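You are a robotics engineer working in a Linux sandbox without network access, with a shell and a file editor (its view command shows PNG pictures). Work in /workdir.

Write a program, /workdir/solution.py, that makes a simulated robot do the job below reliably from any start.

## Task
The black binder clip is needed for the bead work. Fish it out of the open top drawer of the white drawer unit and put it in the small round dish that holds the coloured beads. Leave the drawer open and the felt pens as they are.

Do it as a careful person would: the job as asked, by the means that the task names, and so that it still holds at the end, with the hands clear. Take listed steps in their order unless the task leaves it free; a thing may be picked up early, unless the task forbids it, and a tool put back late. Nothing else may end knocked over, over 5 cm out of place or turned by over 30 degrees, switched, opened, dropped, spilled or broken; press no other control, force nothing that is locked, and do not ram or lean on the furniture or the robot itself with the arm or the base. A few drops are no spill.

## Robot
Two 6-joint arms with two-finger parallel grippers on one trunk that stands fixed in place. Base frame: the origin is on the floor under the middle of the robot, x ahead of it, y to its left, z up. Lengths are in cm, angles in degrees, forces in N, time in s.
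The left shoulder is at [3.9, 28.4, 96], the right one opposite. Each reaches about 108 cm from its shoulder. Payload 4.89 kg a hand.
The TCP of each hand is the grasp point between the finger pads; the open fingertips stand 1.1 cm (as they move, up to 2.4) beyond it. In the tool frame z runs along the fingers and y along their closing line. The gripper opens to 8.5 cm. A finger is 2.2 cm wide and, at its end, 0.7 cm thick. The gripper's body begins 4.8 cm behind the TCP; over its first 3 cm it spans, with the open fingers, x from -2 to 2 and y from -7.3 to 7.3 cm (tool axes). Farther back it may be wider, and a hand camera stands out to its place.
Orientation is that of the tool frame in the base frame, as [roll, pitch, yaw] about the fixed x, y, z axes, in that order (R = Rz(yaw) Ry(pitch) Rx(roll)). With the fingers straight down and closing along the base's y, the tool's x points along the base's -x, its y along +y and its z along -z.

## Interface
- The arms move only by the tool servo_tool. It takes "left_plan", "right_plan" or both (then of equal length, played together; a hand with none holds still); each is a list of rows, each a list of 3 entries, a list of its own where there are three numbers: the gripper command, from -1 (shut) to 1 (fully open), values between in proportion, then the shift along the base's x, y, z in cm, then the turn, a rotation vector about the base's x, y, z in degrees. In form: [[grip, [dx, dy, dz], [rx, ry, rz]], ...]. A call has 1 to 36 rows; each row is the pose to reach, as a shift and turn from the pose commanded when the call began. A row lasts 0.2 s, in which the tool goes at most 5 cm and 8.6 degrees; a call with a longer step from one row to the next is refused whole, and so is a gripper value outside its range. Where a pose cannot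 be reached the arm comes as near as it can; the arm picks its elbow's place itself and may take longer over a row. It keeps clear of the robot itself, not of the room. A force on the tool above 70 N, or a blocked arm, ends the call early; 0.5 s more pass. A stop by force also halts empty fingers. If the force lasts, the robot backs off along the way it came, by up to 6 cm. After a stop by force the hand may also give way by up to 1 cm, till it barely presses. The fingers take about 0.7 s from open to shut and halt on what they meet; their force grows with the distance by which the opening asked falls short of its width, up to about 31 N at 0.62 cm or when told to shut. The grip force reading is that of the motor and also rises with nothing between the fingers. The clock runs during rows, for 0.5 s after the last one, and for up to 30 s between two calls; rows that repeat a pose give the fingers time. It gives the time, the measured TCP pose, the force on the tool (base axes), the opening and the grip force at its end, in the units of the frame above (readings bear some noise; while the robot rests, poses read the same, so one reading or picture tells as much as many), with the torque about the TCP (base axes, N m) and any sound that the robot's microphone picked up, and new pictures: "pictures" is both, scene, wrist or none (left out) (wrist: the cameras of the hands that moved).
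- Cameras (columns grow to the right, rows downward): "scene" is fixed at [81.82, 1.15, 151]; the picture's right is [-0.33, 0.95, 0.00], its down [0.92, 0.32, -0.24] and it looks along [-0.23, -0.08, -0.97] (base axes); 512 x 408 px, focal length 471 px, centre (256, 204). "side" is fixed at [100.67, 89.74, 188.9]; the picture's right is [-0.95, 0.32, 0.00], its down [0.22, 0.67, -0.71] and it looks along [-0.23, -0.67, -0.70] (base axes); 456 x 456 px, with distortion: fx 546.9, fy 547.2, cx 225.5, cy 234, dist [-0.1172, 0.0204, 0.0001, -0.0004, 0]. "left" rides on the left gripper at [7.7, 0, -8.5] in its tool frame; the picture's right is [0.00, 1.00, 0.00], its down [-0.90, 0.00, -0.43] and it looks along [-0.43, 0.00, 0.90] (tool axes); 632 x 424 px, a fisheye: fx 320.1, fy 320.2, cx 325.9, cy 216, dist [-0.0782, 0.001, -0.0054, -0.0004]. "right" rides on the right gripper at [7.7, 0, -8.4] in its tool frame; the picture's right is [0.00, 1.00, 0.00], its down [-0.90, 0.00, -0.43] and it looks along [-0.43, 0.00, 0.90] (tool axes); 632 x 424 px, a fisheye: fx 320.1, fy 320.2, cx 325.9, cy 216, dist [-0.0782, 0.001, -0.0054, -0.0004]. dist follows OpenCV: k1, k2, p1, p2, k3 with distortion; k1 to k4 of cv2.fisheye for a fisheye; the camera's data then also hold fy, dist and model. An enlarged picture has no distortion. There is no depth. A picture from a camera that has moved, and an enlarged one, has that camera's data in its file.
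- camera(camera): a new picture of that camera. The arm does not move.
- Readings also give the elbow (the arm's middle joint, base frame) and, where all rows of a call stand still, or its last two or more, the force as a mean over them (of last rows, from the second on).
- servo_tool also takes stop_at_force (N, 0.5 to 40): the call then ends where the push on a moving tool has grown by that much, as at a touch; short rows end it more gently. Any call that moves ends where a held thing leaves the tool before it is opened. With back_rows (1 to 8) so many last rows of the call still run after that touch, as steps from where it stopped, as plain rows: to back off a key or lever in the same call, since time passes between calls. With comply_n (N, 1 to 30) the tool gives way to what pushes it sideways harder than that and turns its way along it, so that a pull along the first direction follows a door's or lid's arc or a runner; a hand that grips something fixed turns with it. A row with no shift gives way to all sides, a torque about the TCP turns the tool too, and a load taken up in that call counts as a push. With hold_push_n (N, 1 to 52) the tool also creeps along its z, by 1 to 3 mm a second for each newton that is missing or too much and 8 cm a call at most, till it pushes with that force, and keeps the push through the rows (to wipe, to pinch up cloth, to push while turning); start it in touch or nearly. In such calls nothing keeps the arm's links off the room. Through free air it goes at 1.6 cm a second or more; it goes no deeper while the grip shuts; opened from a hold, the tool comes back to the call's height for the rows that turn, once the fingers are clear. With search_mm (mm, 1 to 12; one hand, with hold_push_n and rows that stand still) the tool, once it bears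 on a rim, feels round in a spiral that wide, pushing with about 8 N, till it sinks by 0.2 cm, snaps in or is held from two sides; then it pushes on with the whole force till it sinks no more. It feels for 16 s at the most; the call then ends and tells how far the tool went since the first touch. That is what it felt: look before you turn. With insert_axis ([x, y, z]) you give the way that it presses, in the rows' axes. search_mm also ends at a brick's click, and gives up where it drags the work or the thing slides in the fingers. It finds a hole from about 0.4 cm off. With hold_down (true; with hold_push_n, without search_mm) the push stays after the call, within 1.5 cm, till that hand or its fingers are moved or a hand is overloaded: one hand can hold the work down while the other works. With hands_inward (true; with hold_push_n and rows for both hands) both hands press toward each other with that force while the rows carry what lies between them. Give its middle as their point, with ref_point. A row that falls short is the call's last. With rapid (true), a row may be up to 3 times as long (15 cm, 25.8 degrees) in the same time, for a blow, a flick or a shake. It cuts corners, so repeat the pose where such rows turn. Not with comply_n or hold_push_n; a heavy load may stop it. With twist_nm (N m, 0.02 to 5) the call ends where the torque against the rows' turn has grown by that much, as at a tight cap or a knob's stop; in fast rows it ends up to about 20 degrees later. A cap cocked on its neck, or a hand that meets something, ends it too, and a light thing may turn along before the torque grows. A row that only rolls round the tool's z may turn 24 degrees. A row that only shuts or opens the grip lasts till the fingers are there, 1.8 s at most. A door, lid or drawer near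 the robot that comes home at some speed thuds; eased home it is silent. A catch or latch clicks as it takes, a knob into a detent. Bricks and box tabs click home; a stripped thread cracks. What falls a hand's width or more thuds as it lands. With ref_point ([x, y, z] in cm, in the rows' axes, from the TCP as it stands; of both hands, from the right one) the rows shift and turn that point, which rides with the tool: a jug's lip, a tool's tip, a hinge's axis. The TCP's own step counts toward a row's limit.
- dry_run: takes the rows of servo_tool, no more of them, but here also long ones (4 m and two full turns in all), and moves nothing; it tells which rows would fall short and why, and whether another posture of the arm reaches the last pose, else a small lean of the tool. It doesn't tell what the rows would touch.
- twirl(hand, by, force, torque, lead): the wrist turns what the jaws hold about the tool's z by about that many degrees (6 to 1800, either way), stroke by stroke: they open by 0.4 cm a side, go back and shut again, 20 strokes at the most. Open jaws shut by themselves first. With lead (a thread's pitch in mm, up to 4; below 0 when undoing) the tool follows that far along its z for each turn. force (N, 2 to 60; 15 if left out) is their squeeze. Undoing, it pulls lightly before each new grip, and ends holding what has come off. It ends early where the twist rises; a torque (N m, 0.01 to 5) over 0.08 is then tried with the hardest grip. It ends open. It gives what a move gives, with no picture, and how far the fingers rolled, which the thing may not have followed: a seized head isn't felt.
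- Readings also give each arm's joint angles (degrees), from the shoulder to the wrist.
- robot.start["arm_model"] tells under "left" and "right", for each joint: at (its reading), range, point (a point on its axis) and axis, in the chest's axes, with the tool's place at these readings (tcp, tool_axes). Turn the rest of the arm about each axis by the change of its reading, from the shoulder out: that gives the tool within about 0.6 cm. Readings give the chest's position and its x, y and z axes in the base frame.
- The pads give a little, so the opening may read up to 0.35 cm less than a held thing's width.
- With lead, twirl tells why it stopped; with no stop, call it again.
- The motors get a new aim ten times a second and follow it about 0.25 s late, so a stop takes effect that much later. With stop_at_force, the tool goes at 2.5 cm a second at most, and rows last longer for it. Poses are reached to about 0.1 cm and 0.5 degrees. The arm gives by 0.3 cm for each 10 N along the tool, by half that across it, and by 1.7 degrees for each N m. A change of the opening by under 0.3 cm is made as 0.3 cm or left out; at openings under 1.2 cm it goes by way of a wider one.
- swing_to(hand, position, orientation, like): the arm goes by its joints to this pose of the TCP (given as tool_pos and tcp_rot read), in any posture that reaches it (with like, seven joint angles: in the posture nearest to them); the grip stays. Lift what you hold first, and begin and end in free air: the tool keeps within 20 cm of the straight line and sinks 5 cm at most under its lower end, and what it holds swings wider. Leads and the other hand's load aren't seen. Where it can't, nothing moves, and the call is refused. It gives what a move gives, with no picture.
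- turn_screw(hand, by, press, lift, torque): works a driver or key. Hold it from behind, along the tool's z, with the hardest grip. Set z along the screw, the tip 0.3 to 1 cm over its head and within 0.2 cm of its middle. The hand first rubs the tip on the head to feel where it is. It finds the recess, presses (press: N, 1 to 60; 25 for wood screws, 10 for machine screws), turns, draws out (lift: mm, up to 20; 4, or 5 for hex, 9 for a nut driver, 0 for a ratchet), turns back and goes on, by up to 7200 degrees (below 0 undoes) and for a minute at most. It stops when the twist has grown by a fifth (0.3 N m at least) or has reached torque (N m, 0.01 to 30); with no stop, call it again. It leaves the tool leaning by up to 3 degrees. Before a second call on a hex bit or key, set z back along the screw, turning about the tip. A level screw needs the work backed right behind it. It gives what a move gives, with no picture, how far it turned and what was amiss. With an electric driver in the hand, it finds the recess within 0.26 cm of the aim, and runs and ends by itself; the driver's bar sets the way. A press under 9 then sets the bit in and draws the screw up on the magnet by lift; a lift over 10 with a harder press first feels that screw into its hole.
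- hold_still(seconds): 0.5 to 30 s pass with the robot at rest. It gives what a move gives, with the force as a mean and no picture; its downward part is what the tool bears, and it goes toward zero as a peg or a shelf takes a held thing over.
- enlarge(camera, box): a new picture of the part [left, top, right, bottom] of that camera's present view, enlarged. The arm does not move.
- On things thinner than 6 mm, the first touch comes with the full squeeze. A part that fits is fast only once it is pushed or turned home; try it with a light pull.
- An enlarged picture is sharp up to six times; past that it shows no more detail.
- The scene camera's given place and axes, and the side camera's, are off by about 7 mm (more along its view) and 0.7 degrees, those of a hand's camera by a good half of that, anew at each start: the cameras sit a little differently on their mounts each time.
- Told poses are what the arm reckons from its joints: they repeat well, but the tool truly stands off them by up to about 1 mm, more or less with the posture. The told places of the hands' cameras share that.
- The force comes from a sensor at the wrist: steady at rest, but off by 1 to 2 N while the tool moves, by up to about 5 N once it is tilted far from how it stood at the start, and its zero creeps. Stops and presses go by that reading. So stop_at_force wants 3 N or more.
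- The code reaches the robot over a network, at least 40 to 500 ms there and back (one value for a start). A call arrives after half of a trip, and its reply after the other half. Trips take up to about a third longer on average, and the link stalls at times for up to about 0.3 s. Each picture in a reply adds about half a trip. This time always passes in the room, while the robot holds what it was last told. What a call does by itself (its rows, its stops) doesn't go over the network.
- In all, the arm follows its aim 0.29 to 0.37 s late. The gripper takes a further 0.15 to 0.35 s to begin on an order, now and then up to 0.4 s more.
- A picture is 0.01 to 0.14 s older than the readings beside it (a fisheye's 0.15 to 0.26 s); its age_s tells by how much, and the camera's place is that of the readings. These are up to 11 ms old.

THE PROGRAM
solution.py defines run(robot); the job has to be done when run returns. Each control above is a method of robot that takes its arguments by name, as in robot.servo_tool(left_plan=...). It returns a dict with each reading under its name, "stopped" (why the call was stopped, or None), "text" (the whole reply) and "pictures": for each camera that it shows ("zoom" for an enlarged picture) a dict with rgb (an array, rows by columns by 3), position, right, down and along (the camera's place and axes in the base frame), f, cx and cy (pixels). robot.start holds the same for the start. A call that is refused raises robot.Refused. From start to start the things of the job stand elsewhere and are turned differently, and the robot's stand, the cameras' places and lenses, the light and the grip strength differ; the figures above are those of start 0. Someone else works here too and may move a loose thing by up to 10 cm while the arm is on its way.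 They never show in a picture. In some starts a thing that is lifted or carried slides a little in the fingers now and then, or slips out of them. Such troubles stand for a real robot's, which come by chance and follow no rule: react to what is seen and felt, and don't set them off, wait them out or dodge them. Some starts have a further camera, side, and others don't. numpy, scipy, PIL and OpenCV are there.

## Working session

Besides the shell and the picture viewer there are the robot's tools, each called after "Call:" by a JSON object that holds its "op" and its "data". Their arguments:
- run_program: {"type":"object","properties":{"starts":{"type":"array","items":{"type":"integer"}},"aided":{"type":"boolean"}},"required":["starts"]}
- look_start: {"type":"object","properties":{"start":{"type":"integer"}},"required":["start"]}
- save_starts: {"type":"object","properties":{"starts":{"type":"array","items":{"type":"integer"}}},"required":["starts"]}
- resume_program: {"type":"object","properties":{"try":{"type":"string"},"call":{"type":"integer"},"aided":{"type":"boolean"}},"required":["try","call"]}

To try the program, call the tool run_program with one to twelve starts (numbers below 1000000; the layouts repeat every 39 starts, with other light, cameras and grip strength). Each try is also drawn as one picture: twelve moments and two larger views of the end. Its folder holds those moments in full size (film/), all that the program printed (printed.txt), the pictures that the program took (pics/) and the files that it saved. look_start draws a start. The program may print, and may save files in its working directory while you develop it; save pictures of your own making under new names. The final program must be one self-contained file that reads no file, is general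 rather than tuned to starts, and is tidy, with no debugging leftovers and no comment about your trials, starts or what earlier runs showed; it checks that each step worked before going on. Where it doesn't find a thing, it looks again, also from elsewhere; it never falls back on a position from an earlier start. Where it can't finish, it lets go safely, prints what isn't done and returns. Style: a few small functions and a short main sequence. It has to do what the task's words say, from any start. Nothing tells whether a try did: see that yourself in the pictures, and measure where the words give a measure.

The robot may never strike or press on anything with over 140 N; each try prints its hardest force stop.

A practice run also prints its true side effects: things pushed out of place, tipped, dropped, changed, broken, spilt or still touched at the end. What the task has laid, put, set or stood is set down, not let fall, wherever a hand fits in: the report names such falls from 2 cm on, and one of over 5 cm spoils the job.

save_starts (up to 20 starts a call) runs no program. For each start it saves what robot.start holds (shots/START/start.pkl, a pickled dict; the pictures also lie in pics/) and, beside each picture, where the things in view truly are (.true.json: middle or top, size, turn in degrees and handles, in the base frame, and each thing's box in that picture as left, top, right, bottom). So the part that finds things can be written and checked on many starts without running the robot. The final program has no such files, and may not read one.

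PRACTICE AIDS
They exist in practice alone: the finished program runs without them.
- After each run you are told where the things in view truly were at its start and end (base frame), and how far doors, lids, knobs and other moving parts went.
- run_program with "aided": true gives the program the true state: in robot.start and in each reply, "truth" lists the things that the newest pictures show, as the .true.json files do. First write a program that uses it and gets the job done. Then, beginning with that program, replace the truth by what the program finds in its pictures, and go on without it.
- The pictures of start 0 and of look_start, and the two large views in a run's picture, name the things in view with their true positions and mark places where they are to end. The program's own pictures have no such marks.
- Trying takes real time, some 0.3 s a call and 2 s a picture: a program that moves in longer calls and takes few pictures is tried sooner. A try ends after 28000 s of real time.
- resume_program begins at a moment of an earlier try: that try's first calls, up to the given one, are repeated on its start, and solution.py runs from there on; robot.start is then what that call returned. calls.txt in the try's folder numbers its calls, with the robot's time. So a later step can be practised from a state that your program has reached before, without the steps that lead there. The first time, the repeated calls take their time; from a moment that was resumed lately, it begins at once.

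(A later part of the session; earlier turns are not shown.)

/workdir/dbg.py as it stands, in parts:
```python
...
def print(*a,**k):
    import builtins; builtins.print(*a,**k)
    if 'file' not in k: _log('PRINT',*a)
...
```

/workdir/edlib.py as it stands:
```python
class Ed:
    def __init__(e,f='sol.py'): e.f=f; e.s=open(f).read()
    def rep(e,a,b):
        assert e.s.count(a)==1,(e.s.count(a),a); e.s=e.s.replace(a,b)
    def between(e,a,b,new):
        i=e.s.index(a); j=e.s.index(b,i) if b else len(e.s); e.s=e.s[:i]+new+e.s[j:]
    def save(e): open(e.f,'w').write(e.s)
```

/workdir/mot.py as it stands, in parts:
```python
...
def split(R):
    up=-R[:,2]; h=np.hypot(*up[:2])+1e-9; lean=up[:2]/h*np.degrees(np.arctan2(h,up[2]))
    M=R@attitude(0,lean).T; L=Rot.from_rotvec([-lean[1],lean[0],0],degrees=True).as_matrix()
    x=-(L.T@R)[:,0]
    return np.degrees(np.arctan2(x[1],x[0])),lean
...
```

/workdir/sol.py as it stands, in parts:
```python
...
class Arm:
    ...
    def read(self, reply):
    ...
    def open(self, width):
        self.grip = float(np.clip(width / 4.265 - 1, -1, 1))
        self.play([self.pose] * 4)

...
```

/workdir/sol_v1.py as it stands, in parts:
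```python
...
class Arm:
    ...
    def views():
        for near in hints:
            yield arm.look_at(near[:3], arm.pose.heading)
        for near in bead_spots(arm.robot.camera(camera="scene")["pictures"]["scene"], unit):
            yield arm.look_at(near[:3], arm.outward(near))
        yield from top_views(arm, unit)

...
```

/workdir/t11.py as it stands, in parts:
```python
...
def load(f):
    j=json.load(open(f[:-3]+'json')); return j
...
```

```bash
cd /workdir; cat > t32.py <<'EOF'
import pickle,numpy as np
R=pickle.load(open('lean.pkl','rb'))
# cols: order,pitch,roll,yaw,first,second,miss,z,overhang,ex,ey,ez,eyaw,sink
def cur(A,orders=(0,)):
    B=A[np.isin(A[:,0],orders)].reshape(-1,4,14); return B[np.arange(len(B)),B[:,:,4].argmax(1)]
def half(A):
    B=A[A[:,0]==0].reshape(-1,2,14); return B[np.arange(len(B)),B[:,:,4].argmax(1)]
sc=lambda B,kz=0:(B[:,4]+B[:,5])/2-.1*B[:,6]-kz*np.abs(B[:,7])
V={'cur':lambda A:(cur(A),0),'both':lambda A:(cur(A,(0,1)),0),'half':lambda A:(half(A),0),'quad':lambda A:(A[A[:,0]==0],0),'all':lambda A:(A,0),'allz':lambda A:(A,.03),'bothz':lambda A:(cur(A,(0,1)),.03)}
T={k:0 for k in V}
for name,c,tilt,A in R:
    s='%-12s off %.1f z %.1f t %3d'%(name,np.hypot(*c[:2]),c[2],tilt)
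    for k,f in V.items():
        B,kz=f(A); S=sc(B,kz); b=B[S.argmax()]; e=np.hypot(b[9],b[10]); T[k]+=e<.8
        s+=' | %.2f e%.1f oh%4.1f'%(S.max(),e,b[8])
    print(s)
print(T)
EOF
python t32.py
```

```text
027_start10  off 1.3 z 2.5 t  31 | 0.46 e0.1 oh-0.4 | 0.47 e0.2 oh-0.4 | 0.46 e0.1 oh-0.4 | 0.46 e0.1 oh-0.4 | 0.47 e0.2 oh-0.4 | 0.46 e0.1 oh-0.5 | 0.46 e0.1 oh-0.5
027_start10  off 0.2 z 2.4 t   6 | 0.66 e0.1 oh-0.9 | 0.66 e0.1 oh-0.9 | 0.66 e0.1 oh-0.9 | 0.66 e0.1 oh-0.9 | 0.66 e0.1 oh-0.9 | 0.65 e0.1 oh-0.9 | 0.65 e0.1 oh-0.9
027_start10  off 0.2 z 2.4 t   6 | 0.65 e0.1 oh-0.8 | 0.65 e0.1 oh-0.8 | 0.65 e0.1 oh-0.8 | 0.65 e0.1 oh-0.8 | 0.65 e0.1 oh-0.8 | 0.65 e0.1 oh-0.8 | 0.65 e0.1 oh-0.8
027_start10  off 0.2 z 2.4 t   6 | 0.64 e0.1 oh-0.9 | 0.64 e0.1 oh-0.9 | 0.64 e0.1 oh-0.9 | 0.64 e0.1 oh-0.9 | 0.64 e0.1 oh-0.9 | 0.64 e0.1 oh-0.9 | 0.64 e0.1 oh-0.9
027_start15  off 1.7 z 2.9 t  93 | 0.54 e0.5 oh-0.1 | 0.58 e0.8 oh-1.1 | 0.56 e1.0 oh-0.6 | 0.56 e1.0 oh-0.6 | 0.58 e0.8 oh-1.1 | 0.52 e0.8 oh-0.8 | 0.52 e0.8 oh-1.1
027_start15  off 1.7 z 2.9 t  93 | 0.54 e0.5 oh-0.1 | 0.55 e0.8 oh-1.0 | 0.54 e0.5 oh-0.1 | 0.54 e0.5 oh-0.1 | 0.55 e0.8 oh-1.0 | 0.51 e0.9 oh-0.8 | 0.50 e0.5 oh-0.1
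027_start15  off 0.6 z 2.9 t  97 | 0.55 e0.1 oh-1.8 | 0.55 e0.1 oh-1.8 | 0.55 e0.1 oh-1.8 | 0.55 e0.1 oh-1.8 | 0.55 e0.1 oh-1.8 | 0.54 e0.1 oh-1.8 | 0.54 e0.1 oh-1.8
027_start15  off 0.6 z 2.9 t  97 | 0.57 e0.2 oh-1.8 | 0.57 e0.2 oh-1.8 | 0.57 e0.2 oh-1.8 | 0.57 e0.2 oh-1.8 | 0.57 e0.2 oh-1.8 | 0.55 e0.2 oh-1.8 | 0.55 e0.2 oh-1.8
027_start2   off 1.5 z 3.0 t  41 | 0.52 e0.0 oh-0.0 | 0.52 e0.0 oh-0.0 | 0.52 e0.0 oh-0.0 | 0.52 e0.0 oh-0.0 | 0.52 e0.0 oh-0.0 | 0.49 e0.0 oh-0.0 | 0.49 e0.0 oh-0.0
027_start2   off 0.2 z 2.3 t   7 | 0.69 e0.2 oh-0.9 | 0.70 e0.2 oh-0.9 | 0.69 e0.2 oh-0.9 | 0.69 e0.2 oh-0.9 | 0.70 e0.2 oh-0.9 | 0.70 e0.2 oh-0.9 | 0.70 e0.2 oh-0.9
027_start2   off 1.0 z 2.5 t  32 | 0.42 e0.2 oh 0.2 | 0.47 e0.3 oh-0.3 | 0.42 e0.2 oh 0.2 | 0.43 e0.2 oh-0.3 | 0.47 e0.3 oh-0.3 | 0.46 e0.2 oh 0.0 | 0.46 e0.2 oh 0.0
027_start2   off 0.2 z 2.3 t   3 | 0.71 e0.2 oh-1.0 | 0.71 e0.2 oh-1.0 | 0.71 e0.2 oh-1.0 | 0.71 e0.2 oh-1.0 | 0.71 e0.2 oh-1.0 | 0.70 e0.2 oh-1.0 | 0.70 e0.2 oh-1.0
027_start2   off 2.4 z 2.5 t 145 | 0.53 e0.5 oh 0.2 | 0.54 e0.5 oh 0.2 | 0.53 e0.5 oh 0.2 | 0.53 e0.5 oh 0.2 | 0.54 e0.5 oh 0.2 | 0.52 e0.5 oh 0.2 | 0.52 e0.5 oh 0.2
027_start2   off 0.2 z 1.5 t 164 | 0.61 e0.2 oh-1.0 | 0.61 e0.2 oh-1.0 | 0.61 e0.2 oh-1.0 | 0.61 e0.2 oh-1.0 | 0.61 e0.2 oh-1.0 | 0.59 e0.1 oh-1.0 | 0.59 e0.1 oh-1.0
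027_start2   off 0.3 z 1.5 t 164 | 0.60 e0.2 oh-0.9 | 0.60 e0.2 oh-0.9 | 0.60 e0.2 oh-0.9 | 0.60 e0.2 oh-0.9 | 0.60 e0.2 oh-0.9 | 0.60 e0.2 oh-1.0 | 0.60 e0.2 oh-1.0
027_start2   off 2.2 z 2.1 t 157 | 0.43 e0.3 oh 0.4 | 0.61 e0.4 oh-0.0 | 0.43 e0.3 oh 0.4 | 0.43 e0.3 oh 0.4 | 0.61 e0.4 oh-0.0 | 0.58 e0.4 oh-0.0 | 0.58 e0.4 oh-0.0
027_start2   off 2.2 z 2.1 t 157 | 0.61 e0.4 oh-0.0 | 0.62 e0.5 oh-0.0 | 0.61 e0.4 oh-0.0 | 0.61 e0.4 oh-0.0 | 0.62 e0.5 oh-0.0 | 0.59 e0.5 oh-0.0 | 0.59 e0.5 oh-0.0
027_start2   off 0.2 z 1.8 t 167 | 0.72 e0.1 oh-1.0 | 0.72 e0.1 oh-1.0 | 0.72 e0.1 oh-1.0 | 0.72 e0.1 oh-1.0 | 0.72 e0.1 oh-1.0 | 0.71 e0.1 oh-1.0 | 0.71 e0.1 oh-1.0
027_start21  off 0.4 z 3.4 t  96 | 0.41 e0.6 oh-0.9 | 0.43 e1.3 oh-0.9 | 0.41 e0.6 oh-0.9 | 0.41 e0.6 oh-0.9 | 0.43 e1.3 oh-0.9 | 0.36 e0.6 oh-0.9 | 0.36 e0.6 oh-0.9
027_start21  off 0.4 z 3.4 t  96 | 0.41 e0.6 oh-1.0 | 0.41 e0.7 oh-0.2 | 0.41 e0.6 oh-1.0 | 0.41 e0.6 oh-1.0 | 0.43 e1.5 oh-0.8 | 0.38 e1.0 oh 0.1 | 0.38 e1.0 oh 0.1
027_start21  off 0.4 z 3.4 t  96 | 0.42 e0.6 oh-0.9 | 0.44 e1.1 oh-1.0 | 0.42 e0.6 oh-0.9 | 0.42 e0.6 oh-0.9 | 0.44 e1.1 oh-1.0 | 0.39 e1.1 oh-1.0 | 0.39 e1.1 oh-1.0
027_start21  off 0.4 z 3.4 t  96 | 0.42 e0.6 oh-0.9 | 0.43 e1.4 oh-0.8 | 0.42 e0.6 oh-0.9 | 0.42 e0.6 oh-0.9 | 0.43 e1.4 oh-0.8 | 0.38 e0.6 oh-0.9 | 0.38 e0.6 oh-0.9
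027_start6   off 2.1 z 2.1 t 159 | 0.60 e0.6 oh-0.4 | 0.65 e0.6 oh-0.3 | 0.60 e0.6 oh-0.4 | 0.60 e0.6 oh-0.4 | 0.65 e0.6 oh-0.3 | 0.60 e0.6 oh-0.3 | 0.60 e0.6 oh-0.3
027_start6   off 0.4 z 1.8 t 165 | 0.75 e0.2 oh-1.1 | 0.75 e0.2 oh-1.1 | 0.75 e0.2 oh-1.1 | 0.75 e0.2 oh-1.1 | 0.75 e0.2 oh-1.1 | 0.75 e0.2 oh-1.1 | 0.75 e0.2 oh-1.1
027_start6   off 0.5 z 1.7 t 153 | 0.64 e0.4 oh-0.8 | 0.65 e0.4 oh-0.7 | 0.64 e0.4 oh-0.8 | 0.64 e0.4 oh-0.8 | 0.65 e0.4 oh-0.7 | 0.62 e0.4 oh-0.7 | 0.62 e0.4 oh-0.7
028_start391 off 0.4 z 2.7 t  29 | 0.47 e0.1 oh-0.7 | 0.47 e0.1 oh-0.7 | 0.47 e0.1 oh-0.7 | 0.47 e0.1 oh-0.7 | 0.47 e0.1 oh-0.7 | 0.44 e0.1 oh-0.7 | 0.44 e0.1 oh-0.7
028_start397 off 0.3 z 2.3 t   2 | 0.68 e0.2 oh-1.2 | 0.68 e0.2 oh-1.2 | 0.68 e0.2 oh-1.2 | 0.68 e0.2 oh-1.2 | 0.68 e0.2 oh-1.2 | 0.68 e0.2 oh-1.2 | 0.68 e0.2 oh-1.2
029_start0   off 1.6 z 2.6 t  34 | 0.42 e0.1 oh-0.2 | 0.44 e0.1 oh 0.2 | 0.42 e0.1 oh-0.2 | 0.42 e0.1 oh-0.2 | 0.44 e0.1 oh 0.2 | 0.42 e0.3 oh-0.0 | 0.42 e0.3 oh-0.0
029_start1   off 1.9 z 2.7 t  37 | 0.36 e3.3 oh 1.2 | 0.39 e2.4 oh-0.5 | 0.36 e3.3 oh 1.2 | 0.36 e3.3 oh 1.2 | 0.39 e2.4 oh-0.5 | 0.38 e2.4 oh-0.5 | 0.38 e2.4 oh-0.5
029_start12  off 2.0 z 2.7 t  38 | 0.55 e0.3 oh 0.4 | 0.55 e0.3 oh 0.4 | 0.55 e0.3 oh 0.4 | 0.55 e0.3 oh 0.4 | 0.55 e0.3 oh 0.4 | 0.54 e0.3 oh 0.4 | 0.54 e0.3 oh 0.4
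029_start14  off 1.5 z 2.6 t  34 | 0.48 e0.1 oh-0.3 | 0.48 e0.1 oh-0.3 | 0.48 e0.1 oh-0.3 | 0.48 e0.1 oh-0.3 | 0.48 e0.1 oh-0.3 | 0.45 e0.1 oh-0.3 | 0.45 e0.1 oh-0.3
029_start20  off 1.7 z 2.6 t  36 | 0.56 e0.1 oh-0.2 | 0.56 e0.1 oh-0.2 | 0.56 e0.1 oh-0.2 | 0.56 e0.1 oh-0.2 | 0.56 e0.1 oh-0.2 | 0.55 e0.1 oh 0.1 | 0.55 e0.1 oh 0.1
029_start30  off 0.3 z 3.5 t  89 | 0.55 e0.5 oh-1.3 | 0.55 e0.5 oh-1.3 | 0.55 e0.5 oh-1.3 | 0.55 e0.5 oh-1.3 | 0.55 e0.5 oh-1.3 | 0.50 e0.5 oh-1.3 | 0.50 e0.5 oh-1.3
029_start5   off 1.3 z 2.5 t  33 | 0.55 e0.3 oh 0.1 | 0.56 e0.3 oh 0.1 | 0.55 e0.3 oh 0.1 | 0.55 e0.3 oh 0.1 | 0.56 e0.3 oh 0.1 | 0.55 e0.3 oh 0.1 | 0.55 e0.3 oh 0.1
029_start9   off 1.9 z 3.1 t  58 | 0.52 e0.2 oh-0.3 | 0.53 e0.1 oh-0.3 | 0.52 e0.2 oh-0.3 | 0.52 e0.2 oh-0.3 | 0.53 e0.1 oh-0.3 | 0.50 e0.1 oh-0.3 | 0.50 e0.1 oh-0.3
030_start0   off 0.8 z 2.9 t  97 | 0.50 e0.7 oh-1.2 | 0.53 e0.5 oh-1.1 | 0.50 e0.7 oh-1.2 | 0.50 e0.7 oh-1.2 | 0.53 e0.5 oh-1.1 | 0.51 e0.5 oh-1.1 | 0.51 e0.5 oh-1.1
030_start1   off 0.9 z 3.4 t  96 | 0.45 e1.3 oh-1.3 | 0.45 e1.3 oh-1.3 | 0.45 e1.3 oh-1.3 | 0.45 e1.3 oh-1.3 | 0.45 e1.3 oh-1.3 | 0.42 e0.3 oh-0.1 | 0.42 e0.3 oh-0.1
030_start14  off 1.1 z 2.9 t  97 | 0.51 e0.2 oh-1.5 | 0.53 e0.0 oh-1.5 | 0.51 e0.2 oh-1.5 | 0.51 e0.2 oh-1.5 | 0.53 e0.0 oh-1.5 | 0.50 e0.0 oh-1.5 | 0.50 e0.0 oh-1.5
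030_start20  off 3.0 z 3.1 t  55 | 0.50 e0.2 oh 0.9 | 0.50 e0.2 oh 0.9 | 0.50 e0.2 oh 0.9 | 0.50 e0.2 oh 0.9 | 0.50 e0.2 oh 0.9 | 0.47 e0.2 oh 0.9 | 0.47 e0.2 oh 0.9
030_start20  off 0.2 z 2.2 t   3 | 0.71 e0.2 oh-1.1 | 0.71 e0.2 oh-1.1 | 0.71 e0.2 oh-1.1 | 0.71 e0.2 oh-1.1 | 0.71 e0.2 oh-1.1 | 0.71 e0.2 oh-1.1 | 0.71 e0.2 oh-1.1
030_start24  off 0.5 z 2.3 t   2 | 0.68 e0.1 oh-1.1 | 0.70 e0.2 oh-1.1 | 0.68 e0.1 oh-1.1 | 0.68 e0.1 oh-1.1 | 0.70 e0.2 oh-1.1 | 0.70 e0.2 oh-1.1 | 0.70 e0.2 oh-1.1
030_start33  off 2.9 z 3.0 t  49 | 0.49 e2.9 oh-1.0 | 0.49 e2.8 oh-0.9 | 0.49 e2.9 oh-1.0 | 0.49 e2.9 oh-1.0 | 0.49 e2.8 oh-0.9 | 0.47 e2.8 oh-0.9 | 0.47 e2.8 oh-0.9
030_start5   off 0.2 z 2.3 t   1 | 0.75 e0.1 oh-1.0 | 0.75 e0.1 oh-1.0 | 0.75 e0.1 oh-1.0 | 0.75 e0.1 oh-1.0 | 0.75 e0.1 oh-1.0 | 0.74 e0.1 oh-1.0 | 0.74 e0.1 oh-1.0
030_start9   off 2.8 z 2.9 t  48 | 0.50 e0.5 oh 0.7 | 0.50 e0.5 oh 0.7 | 0.50 e0.5 oh 0.7 | 0.50 e0.5 oh 0.7 | 0.50 e0.5 oh 0.7 | 0.49 e0.5 oh 0.7 | 0.49 e0.5 oh 0.7
030_start9   off 0.2 z 2.4 t   4 | 0.72 e0.2 oh-1.0 | 0.73 e0.2 oh-1.0 | 0.72 e0.2 oh-1.0 | 0.72 e0.2 oh-1.0 | 0.73 e0.2 oh-1.0 | 0.73 e0.2 oh-1.0 | 0.73 e0.2 oh-1.0
{'cur': np.int64(42), 'both': np.int64(38), 'half': np.int64(41), 'quad': np.int64(41), 'all': np.int64(37), 'allz': np.int64(40), 'bothz': np.int64(40)}
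```

```bash
cd /workdir; cat > t33.py <<'EOF'
import pickle,numpy as np
np.set_printoptions(precision=2,suppress=True,linewidth=200)
R=pickle.load(open('lean.pkl','rb'))
sc=lambda B:(B[:,4]+B[:,5])/2-.1*B[:,6]
for name,c,tilt,A in R:
    if name in('030_start33','029_start1') or name in ('030_start9','030_start20') and tilt>20:
        print(name,c,tilt); o=np.argsort(-sc(A)); print(np.c_[sc(A)[o[:4]],A[o[:4]]]); g=[i for i in o if np.hypot(*A[i,9:11])<.8][:4]; print(np.c_[sc(A)[g],A[g]])
EOF
python t33.py
cat > t34.py <<'EOF'
import pickle,numpy as np,cv2
from sol import *
ims=[]
for f in ('030_start33','029_start1'):
  for it in pickle.load(open('runs/%s/views.pkl'%f,'rb')):
    if it[0]=='lean':
        for v in it[1]: ims.append(cv2.resize(np.nan_to_num(v['rgb'].astype(np.float32)).astype(np.uint8),(450,450)))
cv2.imwrite('m.png',np.hstack(ims)[...,::-1])
EOF
rm -f m.png; python t34.py
```

```text
029_start1 [0.16 1.87 2.7 ] 37
[[  0.39   1.    75.    90.     0.     0.33   0.46   0.02  -0.35  -0.52  -2.34  -0.7    1.46 -14.    -1.43]
 [  0.37   1.   -15.   -25.   270.     0.46   0.35   0.31  -1.88  -0.86   0.7   -2.06  -1.62 -78.    -1.97]
 [  0.36   0.    60.    25.     0.     0.52   0.23   0.13   0.92   1.21  -3.28  -0.09   2.78  20.    -0.08]
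 [  0.36   0.    45.   -25.     0.     0.49   0.23   0.    -1.42  -0.15  -0.09  -0.03   0.32  26.    -1.42]]
[[  0.36   0.    45.   -25.     0.     0.49   0.23   0.    -1.42  -0.15  -0.09  -0.03   0.32  26.    -1.42]
 [  0.31   0.    45.     0.     0.     0.38   0.28   0.22  -0.75  -0.09  -0.11  -0.07   0.56  18.    -0.75]
 [  0.3    0.    45.    25.     0.     0.43   0.29   0.64  -0.38  -0.15  -0.41  -0.21   1.36  15.    -0.38]
 [  0.29   0.    30.     0.     0.     0.42   0.24   0.35  -1.64   0.19   0.61  -0.28  -0.73 -16.    -1.64]]
030_start20 [-2.76 -1.09  3.1 ] 55
[[  0.5    0.    60.     0.    90.     0.42   0.62   0.2   -0.99   0.94  -0.18  -0.16   0.17  -3.    -1.08]
 [  0.49   1.    90.    25.    90.     0.53   0.44   0.    -2.31  -1.04   1.43   0.16  -1.22 -25.    -2.31]
 [  0.48   1.    90.     0.    90.     0.53   0.43   0.01  -1.44  -0.82   1.52  -0.11  -0.35  -1.    -1.86]
 [  0.48   1.    90.    90.     0.     0.53   0.43   0.01  -1.44  -0.82   1.52  -0.11  -0.35 -91.    -1.86]]
[[   0.5     0.     60.      0.     90.      0.42    0.62    0.2    -0.99    0.94   -0.18   -0.16    0.17   -3.     -1.08]
 [   0.47    0.    105.      0.    270.      0.54    0.42    0.08   -2.31   -1.1     0.38    0.53   -1.3   172.     -2.31]
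 [   0.45    1.    105.      0.    270.      0.53    0.41    0.2    -2.18   -0.98    0.66   -0.17   -1.18 -179.     -2.25]
 [   0.44    0.     30.      0.     90.      0.44    0.43    0.     -0.36    0.86    0.52    0.15    0.15    2.     -0.36]]
030_start33 [2.58 1.34 3.  ] 49
[[   0.49    1.      0.      0.     90.      0.5     0.51    0.15   -0.6    -0.89   -2.5    -1.17   -1.18 -177.     -0.87]
 [   0.49    0.      0.      0.     90.      0.49    0.5     0.06   -0.72   -0.98   -2.63   -1.2    -1.3  -175.     -0.8 ]
 [   0.45    1.     30.      0.    270.      0.45    0.45    0.03   -0.62    1.52    0.16    0.08   -0.01    3.     -0.62]
 [   0.45    0.     30.      0.    270.      0.44    0.46    0.03   -0.6     1.55    0.18    0.1     0.01   -2.     -0.6 ]]
[[  0.45   1.    30.     0.   270.     0.45   0.45   0.03  -0.62   1.52   0.16   0.08  -0.01   3.    -0.62]
 [  0.45   0.    30.     0.   270.     0.44   0.46   0.03  -0.6    1.55   0.18   0.1    0.01  -2.    -0.6 ]
 [  0.44   1.    15.     0.   270.     0.45   0.44   0.01   0.03   1.56   0.1    0.07   0.09   4.    -0.34]
 [  0.44   1.    45.     0.   270.     0.47   0.41   0.04  -0.96   1.13   0.02   0.08   0.05   1.    -0.96]]
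030_start9 [ 0.93 -2.61  2.9 ] 48
[[   0.5     0.     30.      0.    180.      0.58    0.42    0.08    0.38    0.72   -0.25    0.41    1.09    1.      0.38]
 [   0.47    0.     60.      0.    180.      0.51    0.44    0.02   -1.13    0.24   -0.1     0.26    0.22   -2.     -1.13]
 [   0.47    1.     75.      0.      0.      0.48    0.49    0.16    0.21   -0.8    -0.74    1.3     1.62 -177.      0.21]
 [   0.47    1.     60.      0.    180.      0.42    0.52    0.01   -1.02    0.25   -0.07    0.25    0.33   -8.     -1.02]]
[[  0.5    0.    30.     0.   180.     0.58   0.42   0.08   0.38   0.72  -0.25   0.41   1.09   1.     0.38]
 [  0.47   0.    60.     0.   180.     0.51   0.44   0.02  -1.13   0.24  -0.1    0.26   0.22  -2.    -1.13]
 [  0.47   1.    60.     0.   180.     0.42   0.52   0.01  -1.02   0.25  -0.07   0.25   0.33  -8.    -1.02]
 [  0.45   0.    45.     0.   180.     0.5    0.43   0.08  -0.97   0.86   0.03   0.09   0.14   1.    -0.97]]
```

View /workdir/m.png

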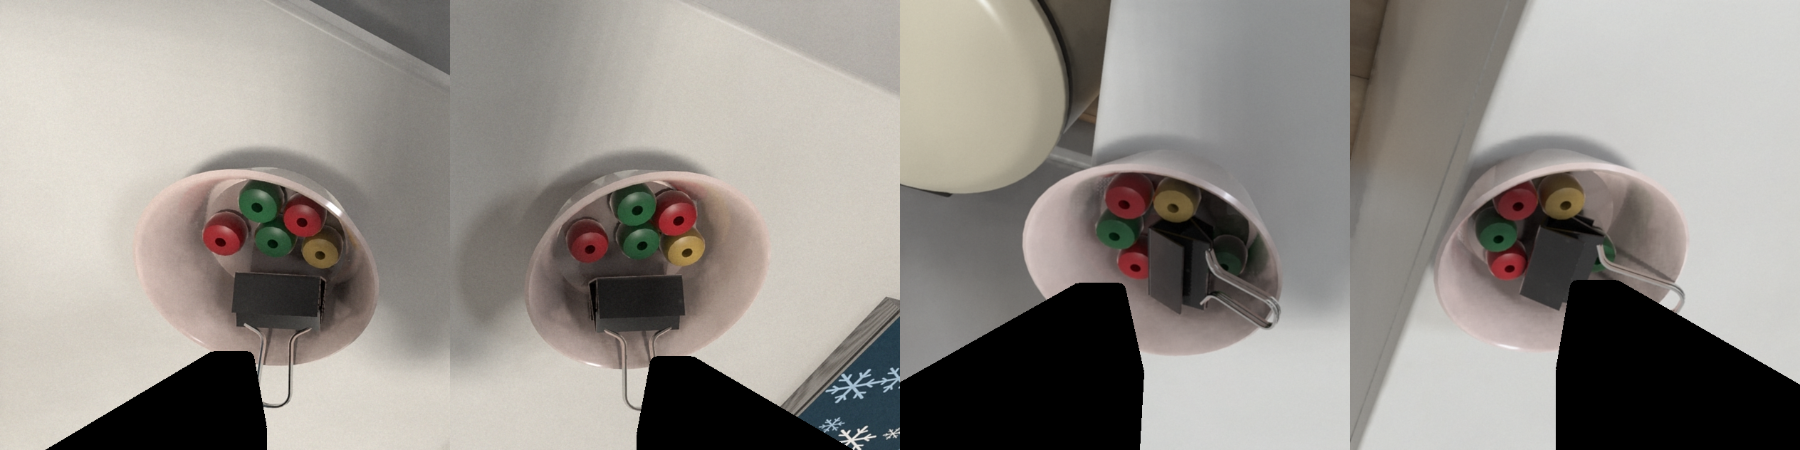

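```bash
cd /workdir; cat > ed.py <<'EOF'
from edlib import Ed
e=Ed()
e.rep("[(3, 6, 0), (3, -6, 0)]","[(5, 6, 0), (5, -6, 0)]")
e.rep("score > 0.48 and overhang","score > 0.45 and overhang")
e.save()
EOF
python ed.py; python - <<'EOF'
import ast,re
s=open('sol.py').read(); t=ast.parse(s)
names=[n.name for n in ast.walk(t) if isinstance(n,(ast.FunctionDef,ast.ClassDef))]
for n in t.body:
    if isinstance(n,ast.Assign):
        names+=[x.id for tg in n.targets for x in ast.walk(tg) if isinstance(x,ast.Name)]
print('unused',[n for n in names if len(re.findall(r'\b'+n+r'\b',s))<2])
print('long',[i+1 for i,l in enumerate(s.split('\n')) if len(l)>120]); print(len(s.split('\n')), re.findall(r'open\(.*?\)|truth|pickle',s))
EOF
cp sol.py sol_v9.py; cp sol.py solution.py; diff sol_v8.py solution.py | grep -c '^[<>]'
```

```text
unused ['run']
long []
987 ['open(WIDE_OPEN)', 'open(self, width)', 'open(grasp.opening)', 'open(0)', 'open(grasp.opening)', 'open(arm.width + 0.7)', 'open(3)', 'open(0)', 'open(3)']
90
```

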